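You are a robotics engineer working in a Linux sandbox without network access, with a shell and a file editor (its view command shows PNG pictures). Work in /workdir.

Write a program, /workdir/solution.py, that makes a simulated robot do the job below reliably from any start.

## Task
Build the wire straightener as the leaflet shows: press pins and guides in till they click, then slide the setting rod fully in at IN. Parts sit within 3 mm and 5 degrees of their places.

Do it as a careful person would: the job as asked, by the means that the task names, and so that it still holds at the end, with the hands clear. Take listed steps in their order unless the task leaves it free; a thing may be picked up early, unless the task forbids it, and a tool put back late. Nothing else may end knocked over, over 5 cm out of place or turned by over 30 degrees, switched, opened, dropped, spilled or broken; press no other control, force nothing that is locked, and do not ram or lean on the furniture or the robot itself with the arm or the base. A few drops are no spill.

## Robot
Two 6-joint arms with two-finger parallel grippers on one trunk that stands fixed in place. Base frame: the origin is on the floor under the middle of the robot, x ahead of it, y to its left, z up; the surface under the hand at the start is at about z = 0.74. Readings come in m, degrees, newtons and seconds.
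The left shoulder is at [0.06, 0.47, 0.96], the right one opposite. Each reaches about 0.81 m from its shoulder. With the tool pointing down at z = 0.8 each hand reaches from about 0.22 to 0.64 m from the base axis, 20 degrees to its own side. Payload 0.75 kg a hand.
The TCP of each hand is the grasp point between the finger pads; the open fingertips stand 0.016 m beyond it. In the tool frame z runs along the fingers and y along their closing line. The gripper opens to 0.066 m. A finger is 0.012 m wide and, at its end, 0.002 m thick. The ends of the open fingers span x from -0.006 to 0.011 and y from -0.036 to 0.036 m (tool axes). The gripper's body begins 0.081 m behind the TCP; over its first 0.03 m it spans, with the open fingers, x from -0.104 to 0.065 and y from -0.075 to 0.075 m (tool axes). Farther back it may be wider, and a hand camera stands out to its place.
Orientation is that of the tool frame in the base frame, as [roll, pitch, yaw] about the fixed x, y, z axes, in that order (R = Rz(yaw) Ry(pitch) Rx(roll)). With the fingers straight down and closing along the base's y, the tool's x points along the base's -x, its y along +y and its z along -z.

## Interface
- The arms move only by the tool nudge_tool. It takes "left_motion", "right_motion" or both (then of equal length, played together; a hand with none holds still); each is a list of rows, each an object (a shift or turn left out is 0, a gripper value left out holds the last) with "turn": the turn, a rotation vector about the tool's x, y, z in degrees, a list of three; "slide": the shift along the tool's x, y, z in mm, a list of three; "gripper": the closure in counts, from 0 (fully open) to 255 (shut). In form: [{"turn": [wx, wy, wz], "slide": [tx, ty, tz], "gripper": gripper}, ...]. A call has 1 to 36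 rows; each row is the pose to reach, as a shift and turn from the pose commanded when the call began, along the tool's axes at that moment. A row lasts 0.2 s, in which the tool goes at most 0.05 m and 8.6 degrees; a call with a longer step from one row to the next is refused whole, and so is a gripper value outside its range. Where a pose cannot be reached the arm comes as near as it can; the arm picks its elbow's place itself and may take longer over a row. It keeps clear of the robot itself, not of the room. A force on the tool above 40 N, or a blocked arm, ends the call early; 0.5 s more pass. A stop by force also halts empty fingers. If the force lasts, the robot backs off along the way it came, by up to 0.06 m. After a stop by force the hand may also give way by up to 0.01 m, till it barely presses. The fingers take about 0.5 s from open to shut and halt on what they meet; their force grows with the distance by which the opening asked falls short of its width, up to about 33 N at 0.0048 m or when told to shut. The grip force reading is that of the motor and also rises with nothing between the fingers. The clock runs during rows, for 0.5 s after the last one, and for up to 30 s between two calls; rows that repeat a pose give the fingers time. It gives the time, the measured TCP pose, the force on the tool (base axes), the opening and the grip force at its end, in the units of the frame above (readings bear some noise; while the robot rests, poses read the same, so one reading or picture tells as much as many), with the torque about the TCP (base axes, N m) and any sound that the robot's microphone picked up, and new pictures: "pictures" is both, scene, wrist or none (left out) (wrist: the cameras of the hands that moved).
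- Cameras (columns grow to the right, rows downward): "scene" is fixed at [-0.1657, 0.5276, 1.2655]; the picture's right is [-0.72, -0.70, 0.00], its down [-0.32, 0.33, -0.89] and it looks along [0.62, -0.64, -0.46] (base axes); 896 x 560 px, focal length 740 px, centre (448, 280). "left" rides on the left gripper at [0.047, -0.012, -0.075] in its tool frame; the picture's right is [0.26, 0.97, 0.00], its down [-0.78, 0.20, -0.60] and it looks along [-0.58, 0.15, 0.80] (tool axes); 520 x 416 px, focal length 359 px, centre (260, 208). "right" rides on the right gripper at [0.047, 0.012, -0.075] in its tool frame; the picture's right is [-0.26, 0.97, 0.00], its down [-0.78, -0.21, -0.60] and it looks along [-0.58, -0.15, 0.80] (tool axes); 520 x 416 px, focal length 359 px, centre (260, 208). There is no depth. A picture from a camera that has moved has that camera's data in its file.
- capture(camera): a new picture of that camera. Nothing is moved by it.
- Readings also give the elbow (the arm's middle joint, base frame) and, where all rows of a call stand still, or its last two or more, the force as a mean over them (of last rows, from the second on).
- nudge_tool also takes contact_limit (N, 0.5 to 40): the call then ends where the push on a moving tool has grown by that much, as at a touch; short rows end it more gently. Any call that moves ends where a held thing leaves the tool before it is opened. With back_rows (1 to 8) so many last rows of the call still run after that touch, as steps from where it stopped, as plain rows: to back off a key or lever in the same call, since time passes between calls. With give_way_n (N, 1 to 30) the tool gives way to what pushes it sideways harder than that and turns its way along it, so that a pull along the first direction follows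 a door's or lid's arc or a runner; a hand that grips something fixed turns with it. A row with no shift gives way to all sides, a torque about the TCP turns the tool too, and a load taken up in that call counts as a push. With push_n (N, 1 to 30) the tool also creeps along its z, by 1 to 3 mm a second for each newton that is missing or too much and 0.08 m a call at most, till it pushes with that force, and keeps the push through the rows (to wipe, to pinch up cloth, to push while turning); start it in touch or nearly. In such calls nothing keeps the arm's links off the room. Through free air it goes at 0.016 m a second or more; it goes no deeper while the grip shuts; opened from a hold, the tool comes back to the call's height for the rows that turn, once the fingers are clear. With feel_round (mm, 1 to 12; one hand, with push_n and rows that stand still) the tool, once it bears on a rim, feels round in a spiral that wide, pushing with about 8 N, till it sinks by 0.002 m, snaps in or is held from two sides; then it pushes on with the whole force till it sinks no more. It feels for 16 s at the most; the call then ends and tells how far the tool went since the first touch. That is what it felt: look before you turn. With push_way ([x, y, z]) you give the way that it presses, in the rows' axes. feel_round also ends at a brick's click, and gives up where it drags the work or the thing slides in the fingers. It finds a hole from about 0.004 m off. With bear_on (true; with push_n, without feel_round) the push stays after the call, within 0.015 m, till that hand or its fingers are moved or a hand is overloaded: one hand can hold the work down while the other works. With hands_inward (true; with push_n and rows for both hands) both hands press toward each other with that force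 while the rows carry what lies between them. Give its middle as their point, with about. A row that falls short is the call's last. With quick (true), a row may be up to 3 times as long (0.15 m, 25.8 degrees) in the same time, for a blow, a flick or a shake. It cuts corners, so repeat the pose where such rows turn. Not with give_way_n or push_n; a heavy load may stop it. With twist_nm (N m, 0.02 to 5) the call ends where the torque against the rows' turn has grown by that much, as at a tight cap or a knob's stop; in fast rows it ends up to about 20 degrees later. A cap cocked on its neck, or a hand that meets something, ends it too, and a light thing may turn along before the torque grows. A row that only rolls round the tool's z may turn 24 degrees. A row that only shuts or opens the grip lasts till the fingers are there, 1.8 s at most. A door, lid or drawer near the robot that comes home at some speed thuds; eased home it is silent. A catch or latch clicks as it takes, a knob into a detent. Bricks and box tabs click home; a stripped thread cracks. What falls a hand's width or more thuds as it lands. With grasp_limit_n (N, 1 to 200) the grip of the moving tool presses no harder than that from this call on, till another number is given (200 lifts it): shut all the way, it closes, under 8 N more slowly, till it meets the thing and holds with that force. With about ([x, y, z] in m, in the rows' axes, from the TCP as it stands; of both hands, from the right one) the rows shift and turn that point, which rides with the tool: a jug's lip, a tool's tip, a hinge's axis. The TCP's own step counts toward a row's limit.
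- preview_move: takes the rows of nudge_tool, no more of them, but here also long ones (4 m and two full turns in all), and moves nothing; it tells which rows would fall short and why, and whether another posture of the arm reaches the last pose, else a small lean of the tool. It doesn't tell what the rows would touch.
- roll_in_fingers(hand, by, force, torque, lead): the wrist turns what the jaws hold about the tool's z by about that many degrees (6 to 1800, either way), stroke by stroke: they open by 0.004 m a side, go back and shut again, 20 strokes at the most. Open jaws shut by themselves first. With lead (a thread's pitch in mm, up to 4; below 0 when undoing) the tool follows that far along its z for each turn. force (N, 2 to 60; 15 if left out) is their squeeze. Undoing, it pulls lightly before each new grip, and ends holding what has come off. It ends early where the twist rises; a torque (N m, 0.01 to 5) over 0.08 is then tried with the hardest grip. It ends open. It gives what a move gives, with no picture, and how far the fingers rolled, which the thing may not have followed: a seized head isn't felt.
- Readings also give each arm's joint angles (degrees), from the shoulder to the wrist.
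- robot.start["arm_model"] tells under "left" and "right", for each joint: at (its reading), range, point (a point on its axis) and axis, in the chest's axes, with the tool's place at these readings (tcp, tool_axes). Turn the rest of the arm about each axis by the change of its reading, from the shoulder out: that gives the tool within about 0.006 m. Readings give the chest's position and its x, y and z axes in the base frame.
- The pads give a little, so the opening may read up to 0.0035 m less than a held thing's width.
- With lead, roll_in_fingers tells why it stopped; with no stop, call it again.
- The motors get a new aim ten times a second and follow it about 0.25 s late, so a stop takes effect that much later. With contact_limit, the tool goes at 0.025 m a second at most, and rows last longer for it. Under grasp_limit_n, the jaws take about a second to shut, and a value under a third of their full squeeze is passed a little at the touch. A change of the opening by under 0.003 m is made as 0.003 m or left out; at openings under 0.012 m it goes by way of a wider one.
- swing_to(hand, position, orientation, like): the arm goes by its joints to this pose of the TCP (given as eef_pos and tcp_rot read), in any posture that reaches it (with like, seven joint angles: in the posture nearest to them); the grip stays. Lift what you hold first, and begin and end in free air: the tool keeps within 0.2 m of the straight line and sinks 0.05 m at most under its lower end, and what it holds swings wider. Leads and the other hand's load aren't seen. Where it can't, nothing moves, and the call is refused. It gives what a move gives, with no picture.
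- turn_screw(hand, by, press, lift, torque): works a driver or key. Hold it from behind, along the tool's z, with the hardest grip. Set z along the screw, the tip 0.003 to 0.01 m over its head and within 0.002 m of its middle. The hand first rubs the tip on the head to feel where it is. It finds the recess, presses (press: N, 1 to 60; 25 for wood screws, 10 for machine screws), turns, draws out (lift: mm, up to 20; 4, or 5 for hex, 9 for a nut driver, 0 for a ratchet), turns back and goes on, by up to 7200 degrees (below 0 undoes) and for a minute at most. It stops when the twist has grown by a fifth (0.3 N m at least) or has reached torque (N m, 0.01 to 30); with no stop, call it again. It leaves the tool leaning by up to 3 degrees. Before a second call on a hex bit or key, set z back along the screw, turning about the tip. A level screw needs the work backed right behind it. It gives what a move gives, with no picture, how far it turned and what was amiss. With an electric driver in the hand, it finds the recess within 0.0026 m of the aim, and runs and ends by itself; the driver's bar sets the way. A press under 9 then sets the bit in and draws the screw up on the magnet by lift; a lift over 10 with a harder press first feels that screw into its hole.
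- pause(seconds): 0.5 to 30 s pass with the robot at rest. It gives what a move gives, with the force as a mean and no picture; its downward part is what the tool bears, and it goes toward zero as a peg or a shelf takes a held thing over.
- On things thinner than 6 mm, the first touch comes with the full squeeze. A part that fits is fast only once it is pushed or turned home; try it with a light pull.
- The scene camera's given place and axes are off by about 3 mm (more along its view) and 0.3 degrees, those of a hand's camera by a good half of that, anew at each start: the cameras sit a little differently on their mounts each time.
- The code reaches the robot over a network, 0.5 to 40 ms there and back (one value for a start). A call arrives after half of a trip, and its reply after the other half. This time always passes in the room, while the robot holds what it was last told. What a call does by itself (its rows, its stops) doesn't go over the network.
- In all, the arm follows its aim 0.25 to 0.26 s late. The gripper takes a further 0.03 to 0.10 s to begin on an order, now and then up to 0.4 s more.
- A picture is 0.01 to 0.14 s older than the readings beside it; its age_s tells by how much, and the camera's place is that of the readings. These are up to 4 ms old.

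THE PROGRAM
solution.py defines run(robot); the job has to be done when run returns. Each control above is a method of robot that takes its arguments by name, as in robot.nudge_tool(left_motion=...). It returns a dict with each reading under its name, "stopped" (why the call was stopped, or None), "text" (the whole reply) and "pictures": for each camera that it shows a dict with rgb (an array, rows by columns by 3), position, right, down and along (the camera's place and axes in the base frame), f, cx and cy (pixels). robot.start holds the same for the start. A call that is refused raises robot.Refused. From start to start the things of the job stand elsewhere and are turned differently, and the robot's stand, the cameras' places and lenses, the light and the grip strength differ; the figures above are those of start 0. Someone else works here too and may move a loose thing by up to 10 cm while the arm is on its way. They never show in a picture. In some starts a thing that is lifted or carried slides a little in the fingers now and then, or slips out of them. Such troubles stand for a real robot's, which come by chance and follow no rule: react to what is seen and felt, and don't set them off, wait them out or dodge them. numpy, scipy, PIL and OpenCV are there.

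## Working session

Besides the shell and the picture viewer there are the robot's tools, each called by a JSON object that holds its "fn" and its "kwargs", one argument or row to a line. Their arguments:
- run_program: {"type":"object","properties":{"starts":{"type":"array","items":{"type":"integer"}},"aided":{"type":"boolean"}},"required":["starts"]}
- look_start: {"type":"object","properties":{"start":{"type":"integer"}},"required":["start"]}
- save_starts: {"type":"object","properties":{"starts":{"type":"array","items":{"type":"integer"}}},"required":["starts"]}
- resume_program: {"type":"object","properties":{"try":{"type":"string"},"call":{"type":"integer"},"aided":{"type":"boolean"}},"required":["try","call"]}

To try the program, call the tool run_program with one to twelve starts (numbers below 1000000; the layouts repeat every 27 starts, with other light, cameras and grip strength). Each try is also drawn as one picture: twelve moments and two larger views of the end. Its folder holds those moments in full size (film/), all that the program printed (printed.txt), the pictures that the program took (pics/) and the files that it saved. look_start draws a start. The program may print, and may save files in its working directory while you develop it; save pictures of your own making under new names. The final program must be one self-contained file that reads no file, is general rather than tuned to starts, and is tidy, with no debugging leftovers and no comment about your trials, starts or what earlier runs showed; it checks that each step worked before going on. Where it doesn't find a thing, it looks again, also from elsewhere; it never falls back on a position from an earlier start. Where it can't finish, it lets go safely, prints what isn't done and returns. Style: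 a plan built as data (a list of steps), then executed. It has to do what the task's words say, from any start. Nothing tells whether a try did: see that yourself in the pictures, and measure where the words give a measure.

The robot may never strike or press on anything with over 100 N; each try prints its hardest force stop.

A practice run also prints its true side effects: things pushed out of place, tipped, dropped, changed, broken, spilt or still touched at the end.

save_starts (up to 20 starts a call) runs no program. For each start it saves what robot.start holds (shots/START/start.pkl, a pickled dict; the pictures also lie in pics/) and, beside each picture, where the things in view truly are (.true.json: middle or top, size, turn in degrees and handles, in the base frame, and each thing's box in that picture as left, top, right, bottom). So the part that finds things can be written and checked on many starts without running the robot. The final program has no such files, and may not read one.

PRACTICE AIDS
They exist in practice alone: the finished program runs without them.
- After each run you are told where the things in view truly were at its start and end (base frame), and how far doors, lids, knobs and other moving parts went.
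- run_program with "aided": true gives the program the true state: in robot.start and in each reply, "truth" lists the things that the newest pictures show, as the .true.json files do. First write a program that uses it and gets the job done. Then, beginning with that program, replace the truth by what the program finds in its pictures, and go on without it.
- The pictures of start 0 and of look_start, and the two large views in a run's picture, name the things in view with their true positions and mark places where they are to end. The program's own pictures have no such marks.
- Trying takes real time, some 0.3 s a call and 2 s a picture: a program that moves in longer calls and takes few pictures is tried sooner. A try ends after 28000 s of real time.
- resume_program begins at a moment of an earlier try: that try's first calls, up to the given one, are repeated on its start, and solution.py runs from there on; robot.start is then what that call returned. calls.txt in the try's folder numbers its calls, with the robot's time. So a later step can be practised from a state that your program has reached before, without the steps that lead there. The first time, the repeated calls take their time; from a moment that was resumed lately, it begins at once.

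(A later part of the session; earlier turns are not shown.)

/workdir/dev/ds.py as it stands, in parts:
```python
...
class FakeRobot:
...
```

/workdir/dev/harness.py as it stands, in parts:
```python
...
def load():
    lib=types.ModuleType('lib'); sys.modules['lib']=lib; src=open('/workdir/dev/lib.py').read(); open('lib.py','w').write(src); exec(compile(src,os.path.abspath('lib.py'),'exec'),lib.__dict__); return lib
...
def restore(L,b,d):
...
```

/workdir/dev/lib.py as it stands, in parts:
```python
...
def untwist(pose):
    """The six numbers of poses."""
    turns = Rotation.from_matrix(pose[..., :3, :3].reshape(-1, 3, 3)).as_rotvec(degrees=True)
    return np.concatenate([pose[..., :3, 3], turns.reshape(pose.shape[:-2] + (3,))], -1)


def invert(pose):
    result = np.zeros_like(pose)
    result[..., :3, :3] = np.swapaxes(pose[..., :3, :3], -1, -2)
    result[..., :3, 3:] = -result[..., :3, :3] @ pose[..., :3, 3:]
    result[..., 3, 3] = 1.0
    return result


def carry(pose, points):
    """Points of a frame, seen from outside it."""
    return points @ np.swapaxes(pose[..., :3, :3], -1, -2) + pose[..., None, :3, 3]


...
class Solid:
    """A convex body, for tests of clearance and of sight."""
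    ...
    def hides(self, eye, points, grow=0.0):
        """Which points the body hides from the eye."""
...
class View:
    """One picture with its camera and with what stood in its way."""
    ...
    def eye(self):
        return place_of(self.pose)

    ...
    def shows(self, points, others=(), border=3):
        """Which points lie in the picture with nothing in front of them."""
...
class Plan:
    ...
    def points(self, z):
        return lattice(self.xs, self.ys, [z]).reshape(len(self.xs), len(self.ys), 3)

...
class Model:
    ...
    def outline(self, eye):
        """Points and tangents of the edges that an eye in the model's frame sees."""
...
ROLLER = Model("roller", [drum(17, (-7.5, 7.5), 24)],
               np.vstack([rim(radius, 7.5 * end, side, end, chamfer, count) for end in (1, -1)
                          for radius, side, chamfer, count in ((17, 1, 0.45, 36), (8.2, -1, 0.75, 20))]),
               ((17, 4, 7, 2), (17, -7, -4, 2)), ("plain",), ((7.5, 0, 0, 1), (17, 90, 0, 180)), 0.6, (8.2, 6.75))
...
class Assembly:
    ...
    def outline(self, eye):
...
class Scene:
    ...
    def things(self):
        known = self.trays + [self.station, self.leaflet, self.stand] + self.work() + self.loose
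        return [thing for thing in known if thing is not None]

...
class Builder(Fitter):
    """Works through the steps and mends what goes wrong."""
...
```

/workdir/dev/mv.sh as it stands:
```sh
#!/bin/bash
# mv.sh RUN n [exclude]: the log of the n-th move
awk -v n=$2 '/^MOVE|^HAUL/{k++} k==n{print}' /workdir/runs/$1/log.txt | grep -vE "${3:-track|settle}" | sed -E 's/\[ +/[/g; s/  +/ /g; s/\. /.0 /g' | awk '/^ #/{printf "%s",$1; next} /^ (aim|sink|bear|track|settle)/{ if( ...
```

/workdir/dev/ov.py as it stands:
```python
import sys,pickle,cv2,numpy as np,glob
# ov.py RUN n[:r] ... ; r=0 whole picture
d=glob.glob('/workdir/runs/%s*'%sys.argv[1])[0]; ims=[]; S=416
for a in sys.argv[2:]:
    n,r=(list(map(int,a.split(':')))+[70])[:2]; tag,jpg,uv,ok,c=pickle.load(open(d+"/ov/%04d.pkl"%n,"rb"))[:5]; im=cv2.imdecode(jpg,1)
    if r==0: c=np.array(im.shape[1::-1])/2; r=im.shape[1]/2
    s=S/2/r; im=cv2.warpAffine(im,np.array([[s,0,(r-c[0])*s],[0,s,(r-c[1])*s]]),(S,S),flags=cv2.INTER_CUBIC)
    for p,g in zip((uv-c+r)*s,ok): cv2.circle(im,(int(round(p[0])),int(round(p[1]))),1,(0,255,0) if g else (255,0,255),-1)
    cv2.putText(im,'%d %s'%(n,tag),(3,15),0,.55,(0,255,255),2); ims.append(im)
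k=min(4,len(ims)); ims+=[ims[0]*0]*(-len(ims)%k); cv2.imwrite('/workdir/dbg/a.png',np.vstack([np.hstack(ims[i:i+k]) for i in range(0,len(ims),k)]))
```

View /workdir/dbg/a.png

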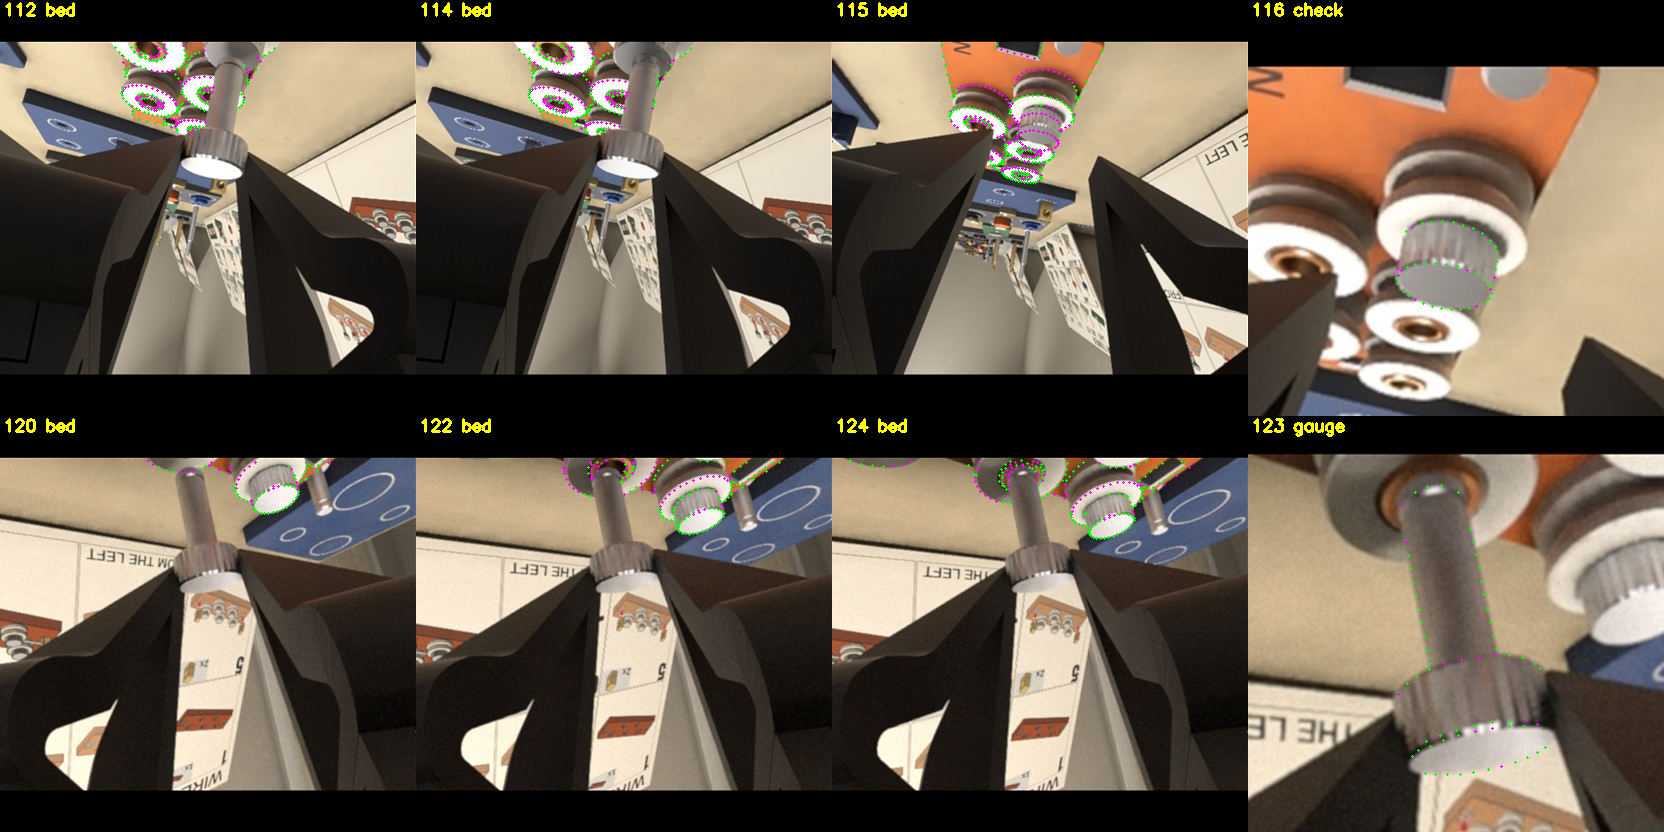

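```bash
cd /workdir; cat > dev/vw.py <<'EOF'
from mp import *
import harness,lib
def rec(run,n): return pickle.load(open(glob.glob('/workdir/runs/%s*'%run)[0]+'/ov/%04d.pkl'%n,'rb'))
def getview(run,n):
    tag,jpg,uv,ok,c,d=rec(run,n); v=View(dict(rgb=cv2.imdecode(jpg,1)[...,::-1],f=d['f'],cx=d['c'][0]+.5,cy=d['c'][1]+.5),d['cam'])
    v.blockers=[Solid(a.astype(float),b.astype(float)) for a,b in d['blockers']]; v.joints=d['joints']; v.d=d; return v
def builder(run,call):
    P=pickle.load(open(glob.glob('/workdir/runs/%s*'%run)[0]+'/points.pkl','rb')); d=P[max(k for k in P if k<=call)]
    b=Builder(FakeRobot(pickle.load(open(d['origin'],'rb'))['start'])); harness.restore(lib,b,d); return b
EOF
cd dev; cat > t2.py <<'EOF'
from vw import *
b=builder('017_start13',480); sc=b.scene
v=getview('017_start13',132); P=v.d['pose']; print(untwist(invert(sc.bed.pose)@P), v.eye)
e=ROLLER.outline(carry(invert(P),v.eye[None])[0]); pts=carry(P,e[:,:3]); print(len(e),v.shows(pts).sum())
for t in sc.things():
    n=len(pts)-v.shows(pts,t.solids).sum()
    if n: print(t.model.name,t.place,n)
for i,s in enumerate(v.blockers): print(i,s.hides(v.eye,pts,.7).sum(),end='; ')
EOF
python t2.py; cd ..; dev/mv.sh 017_start4 17 "track|settle|aim|sink|bear"; python dev/ov.py 017_start4 $(awk '/^MOVE/{k++} k==17' runs/017_start4/log.txt | grep -A3 CHECK | grep -oP '#\K\d+' | head -11 | sed 's/$/:70/')
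```

```text
[-28.43 -15.19   8.37  -1.25  -2.35   3.37] [506.76  -9.18 988.97]
72 0
tray [436.74 190.2  756.  ] 72
tray [ 422.2  -190.05  756.  ] 72
station [236.74 304.25 740.  ] 72
leaflet [629.58   0.58 740.  ] 72
stand [341.85  -7.3  740.  ] 72
bed [493.53   3.15 762.  ] 72
bush [514.78 -45.39 768.  ] 72
bush [510.6    4.61 768.  ] 72
bush [506.43  54.62 768.  ] 72
bush [478.55 -23.32 768.  ] 72
bush [474.38  26.69 768.  ] 72
roller [514.78 -45.39 769.5 ] 72
roller [510.6    4.61 769.5 ] 72
roller [506.43  54.62 769.5 ] 72
roller [478.55 -23.32 769.5 ] 72
roller [474.38  26.69 769.5 ] 72
pin [514.78 -45.39 768.  ] 72
pin [510.6    4.61 768.  ] 72
rod [341.1   86.71 769.79] 72
guide [ 585.17 -143.57  745.73] 72
pin [ 447.9  -305.44  747.79] 72
pin [ 308.5  -297.29  748.75] 72
guide [ 536.7  -282.94  745.8 ] 72
pin [498.58  55.08 778.06] 72
0 72; 1 61; 2 0; 3 0; 4 0; 5 0; 6 0; 7 0; 8 0; 9 0; 10 0; 11 0; 12 0; 13 0; 
MOVE pin right [436.3 -346.0 748.1] final worth 16.7 tilt 35 t 711 
 refit pin [0.2 0.1 0.4] 0.78 71 #141
 gripped 20.5 of 21.6 from 35.6 [1.0 1.7 0.1] 
 gauge [0.5 -0.2 -0.2 0.9 0.1 -0.9] 0.80 0.79 65 #142
 gauge [0.3 0.1 -0.5 0.1 -0.3 -0.1] 0.78 0.79 68 #143
 bed [0.3 -0.3 1.1 -0.3 -0.0 0.1] 0.75 166 #144
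 gauge [0.2 0.1 -0.3 -0.0 -0.0 0.0 ] 0.72 0.66 68 #145
 bed [-0.3 -0.0 1.2 -0.2 -0.0 -0.1] 0.71 248 #146
 LANDED pin [0.4 -0.8 -5.3] tilt 45 
 SUNK [1.5 -1.1 -24.1] of 21.0 0 
 bed [-0.0 -0.5 1.5 -0.3 -0.2 -0.0 ] 0.67 393 #147
 CHECK pin [11.2 5.1 15.1] 0.28 0.45 42 #148
SETBACK Missing [539.7 -66.2 779.2] 
 refind bed [0.3 1.1 0.8 -0.1 -0.5 -0.1] 0.63 2252 
 bed [-1.2 -3.1 3.3 -0.8 -0.5 -0.3] 0.62 398 #149
 bed [-0.2 -1.5 7.1 -0.3 -0.4 -0.0 ] 0.72 572 #150
 bed [-0.9 1.9 5.2 0.1 -1.0 0.2] 0.68 623 #151
 CHECK pin [4.0 1.2 0.1] 0.61 0.66 144 #152#153#154
 CHECK roller [-1.6 2.6 1.8] 0.68 0.65 157 #155#156#157
 CHECK roller [-1.7 2.1 0.9] 0.67 0.71 111 #158#159#160
 CHECK bush [-1.2 2.6 1.0 ] 0.72 0.74 102 #161#162#163
REVIEW missing [0, 0, 0, 0, 0] bed [551.6 -83.5 762.0 ] 26.08 
POINT c538 t760 ('bush', 0) done 10 
```

View /workdir/dbg/a.png

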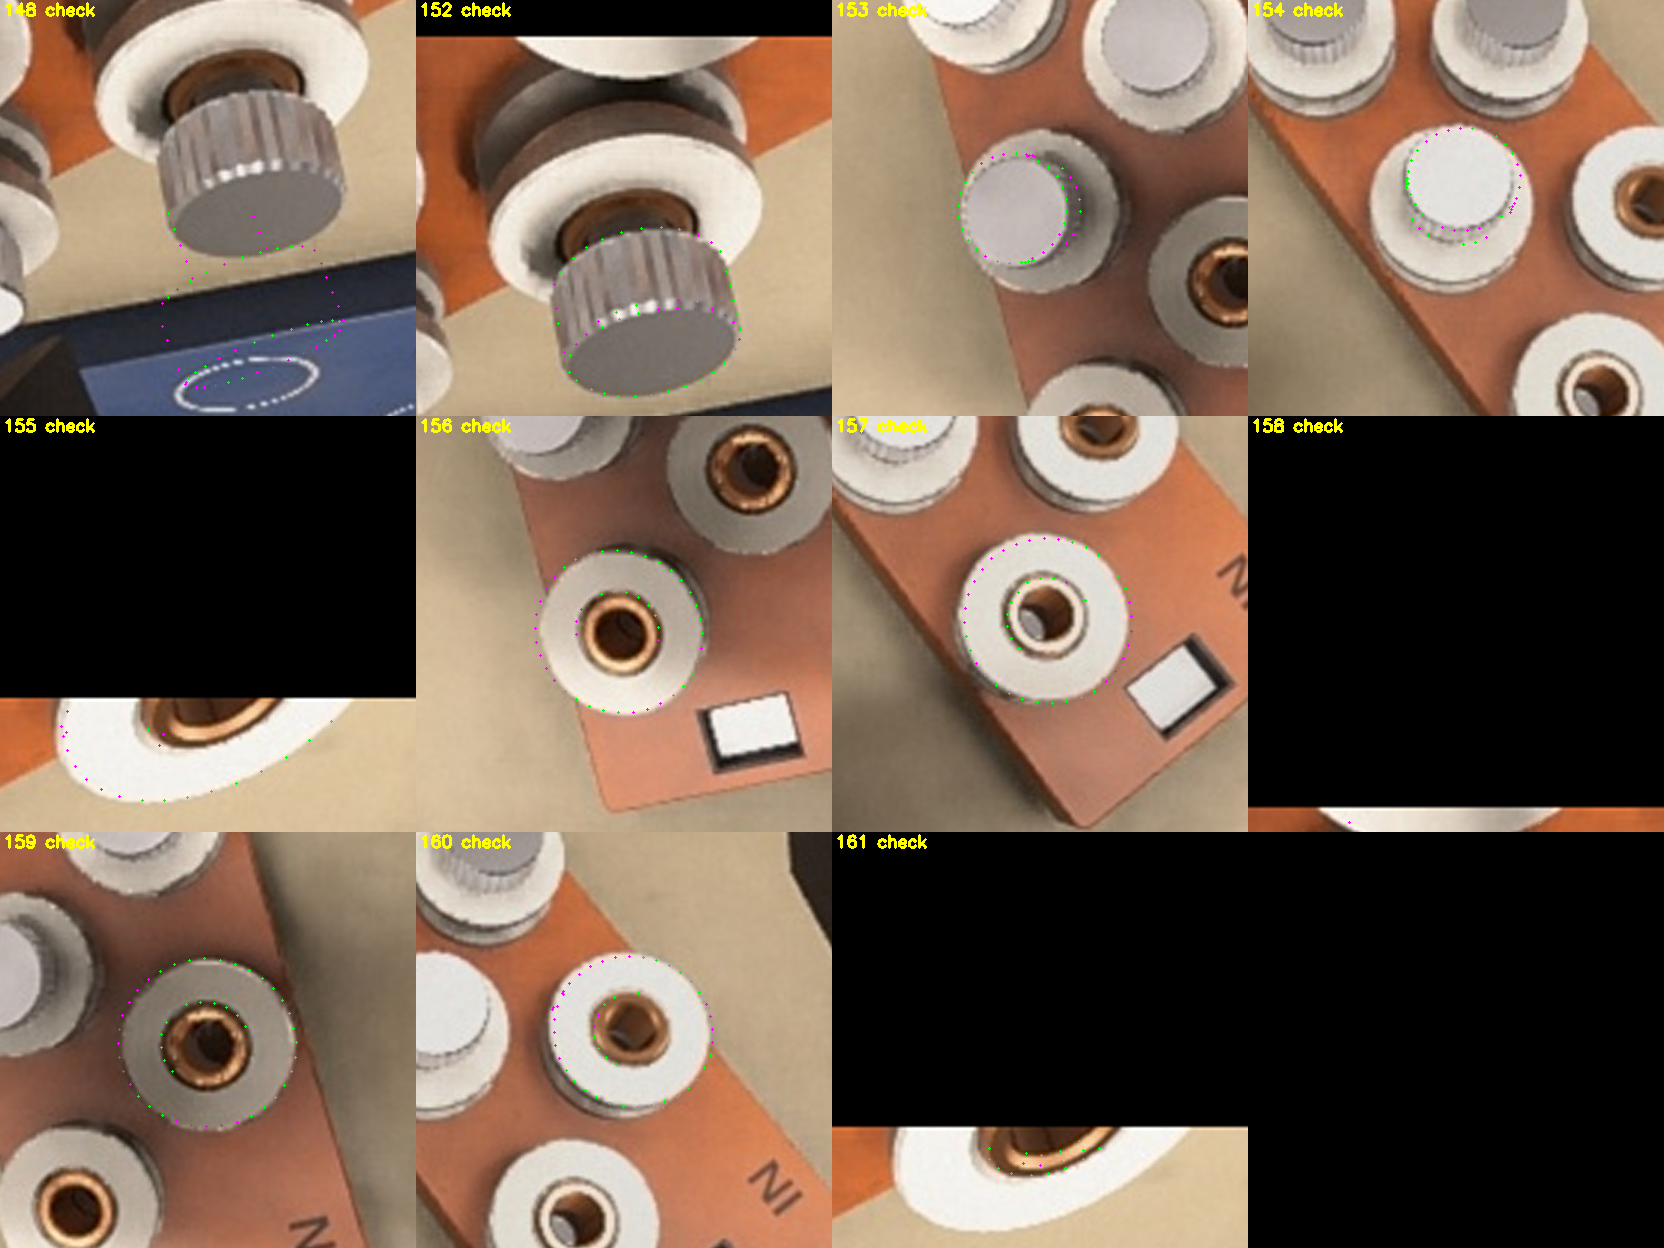

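```bash
cd /workdir; ls -la . src dev; wc -l src/*.py
```

```text
.:
total 48
drwxr-xr-x  9 agent agent 4096 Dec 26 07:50 .
drwxr-xr-x 22 root  root  4096 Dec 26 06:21 ..
drwxr-xr-x  4 agent agent 4096 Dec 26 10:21 dbg
drwxr-xr-x  3 agent agent 4096 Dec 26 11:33 dev
-rw-r--r--  1 agent agent  733 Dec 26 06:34 mont.py
drwxr-xr-x  2 agent agent 4096 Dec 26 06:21 pics
-rw-r--r--  1 agent agent  828 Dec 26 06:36 rect.py
drwxr-xr-x 46 agent agent 4096 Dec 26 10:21 runs
drwxr-xr-x 32 agent agent 4096 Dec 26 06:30 shots
-rw-r--r--  1 agent agent  199 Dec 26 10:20 solution.py
drwxr-xr-x  2 agent agent 4096 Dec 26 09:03 src
drwxr-xr-x  3 agent agent 4096 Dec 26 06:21 start0

dev:
total 408
drwxr-xr-x 3 agent agent   4096 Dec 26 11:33 .
drwxr-xr-x 9 agent agent   4096 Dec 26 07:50 ..
drwxr-xr-x 2 agent agent   4096 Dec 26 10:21 __pycache__
-rw-r--r-- 1 agent agent    896 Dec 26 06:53 an1.py
-rw-r--r-- 1 agent agent    736 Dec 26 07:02 an2.py
-rw-r--r-- 1 agent agent    612 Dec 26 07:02 an3.py
-rw-r--r-- 1 agent agent   1183 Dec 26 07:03 an4.py
-rw-r--r-- 1 agent agent    387 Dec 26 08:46 build.py
-rw-r--r-- 1 agent agent   2492 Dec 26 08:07 c1.py
-rw-r--r-- 1 agent agent   4958 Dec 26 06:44 cal0.py
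-rw-r--r-- 1 agent agent   1901 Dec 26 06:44 cal1.py
-rw-r--r-- 1 agent agent   3513 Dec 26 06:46 cal2.py
-rw-r--r-- 1 agent agent   1830 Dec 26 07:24 ds.py
-rw-r--r-- 1 agent agent   2464 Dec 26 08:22 f1.py
-rw-r--r-- 1 agent agent    531 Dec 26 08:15 f2.py
-rw-r--r-- 1 agent agent   1371 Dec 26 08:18 f3.py
-rw-r--r-- 1 agent agent    464 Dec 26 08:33 f4.py
-rw-r--r-- 1 agent agent   2844 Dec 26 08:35 f5.py
-rw-r--r-- 1 agent agent   2812 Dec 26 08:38 f6.py
-rw-r--r-- 1 agent agent    673 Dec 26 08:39 g1.py
-rw-r--r-- 1 agent agent   6209 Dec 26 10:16 harness.py
-rw-r--r-- 1 agent agent    974 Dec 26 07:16 k1.py
-rw-r--r-- 1 agent agent    571 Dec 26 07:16 k2.py
-rw-r--r-- 1 agent agent    416 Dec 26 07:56 k3.py
-rw-r--r-- 1 agent agent    380 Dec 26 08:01 k4.py
-rw-r--r-- 1 agent agent    154 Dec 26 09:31 k5.py
-rw-r--r-- 1 agent agent   1317 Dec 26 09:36 k6.py
-rw-r--r-- 1 agent agent    992 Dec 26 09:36 k7.py
-rw-r--r-- 1 agent agent   1672 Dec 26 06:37 kin.py
-rwxr-xr-x 1 agent agent    250 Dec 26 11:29 lg.sh
-rw-r--r-- 1 agent agent 128684 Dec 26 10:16 lib.py
-rw-r--r-- 1 agent agent   1588 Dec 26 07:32 m1.py
-rw-r--r-- 1 agent agent    587 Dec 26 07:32 m2.py
-rw-r--r-- 1 agent agent   1158 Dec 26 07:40 m3.py
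-rw-r--r-- 1 agent agent   1531 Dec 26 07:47 m4.py
-rw-r--r-- 1 agent agent   2100 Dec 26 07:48 m5.py
-rw-r--r-- 1 agent agent   1147 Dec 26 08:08 m6.py
-rw-r--r-- 1 agent agent   1114 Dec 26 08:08 m7.py
-rw-r--r-- 1 agent agent   2399 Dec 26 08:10 m8.py
-rw-r--r-- 1 agent agent   1132 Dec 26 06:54 mkcal.py
-rw-r--r-- 1 agent agent   1827 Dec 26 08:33 mp.py
-rwxr-xr-x 1 agent agent    404 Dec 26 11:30 mv.sh
-rw-r--r-- 1 agent agent   2285 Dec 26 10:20 o1
-rw-r--r-- 1 agent agent   2122 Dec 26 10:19 o2
-rw-r--r-- 1 agent agent    821 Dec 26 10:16 ov.py
-rw-r--r-- 1 agent agent   3613 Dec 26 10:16 p1.py
-rw-r--r-- 1 agent agent   1514 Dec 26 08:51 p2.py
-rw-r--r-- 1 agent agent    911 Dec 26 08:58 p3.py
-rw-r--r-- 1 agent agent   1303 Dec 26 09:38 r1.py
-rw-r--r-- 1 agent agent   1204 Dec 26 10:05 r2.py
-rw-r--r-- 1 agent agent   1447 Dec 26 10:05 r3.py
-rw-r--r-- 1 agent agent    632 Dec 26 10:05 r4.py
-rw-r--r-- 1 agent agent   2320 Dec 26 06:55 rig.py
-rw-r--r-- 1 agent agent   1406 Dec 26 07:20 s1.py
-rw-r--r-- 1 agent agent    199 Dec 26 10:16 sol_whole.py
-rw-r--r-- 1 agent agent    723 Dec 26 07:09 t1.py
-rw-r--r-- 1 agent agent    708 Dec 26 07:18 t1b.py
-rw-r--r-- 1 agent agent    439 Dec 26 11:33 t2.py
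-rw-r--r-- 1 agent agent    594 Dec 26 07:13 tab.py
-rw-r--r-- 1 agent agent   1015 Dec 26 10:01 top.py
-rw-r--r-- 1 agent agent    268 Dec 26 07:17 v1.py
-rw-r--r-- 1 agent agent    942 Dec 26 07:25 v2.py
-rw-r--r-- 1 agent agent    978 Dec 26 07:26 v3.py
-rw-r--r-- 1 agent agent    531 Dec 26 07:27 v4.py
-rw-r--r-- 1 agent agent    755 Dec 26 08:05 v5.py
-rw-r--r-- 1 agent agent    657 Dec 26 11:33 vw.py
-rw-r--r-- 1 agent agent   4363 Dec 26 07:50 x0.py
-rw-r--r-- 1 agent agent   2973 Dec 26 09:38 x1.py

src:
total 156
drwxr-xr-x 2 agent agent  4096 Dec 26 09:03 .
drwxr-xr-x 9 agent agent  4096 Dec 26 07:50 ..
-rw-r--r-- 1 agent agent  7892 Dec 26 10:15 a_geometry.py
-rw-r--r-- 1 agent agent  8679 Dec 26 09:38 b_arm.py
-rw-r--r-- 1 agent agent 10304 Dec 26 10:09 c_view.py
-rw-r--r-- 1 agent agent  5283 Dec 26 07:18 d_calib.py
-rw-r--r-- 1 agent agent 13186 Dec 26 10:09 e_models.py
-rw-r--r-- 1 agent agent 10497 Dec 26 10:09 f_motion.py
-rw-r--r-- 1 agent agent  2235 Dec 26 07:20 g_survey.py
-rw-r--r-- 1 agent agent 15015 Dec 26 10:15 h_find.py
-rw-r--r-- 1 agent agent 21366 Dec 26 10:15 i_grips.py
-rw-r--r-- 1 agent agent  6492 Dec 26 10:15 k_eyes.py
-rw-r--r-- 1 agent agent 20156 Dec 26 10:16 m_work.py
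-rw-r--r-- 1 agent agent  7579 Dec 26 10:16 z_run.py
   217 src/a_geometry.py
   177 src/b_arm.py
   213 src/c_view.py
   108 src/d_calib.py
   278 src/e_models.py
   205 src/f_motion.py
    48 src/g_survey.py
   272 src/h_find.py
   389 src/i_grips.py
   140 src/k_eyes.py
   399 src/m_work.py
   175 src/z_run.py
  2621 total
```

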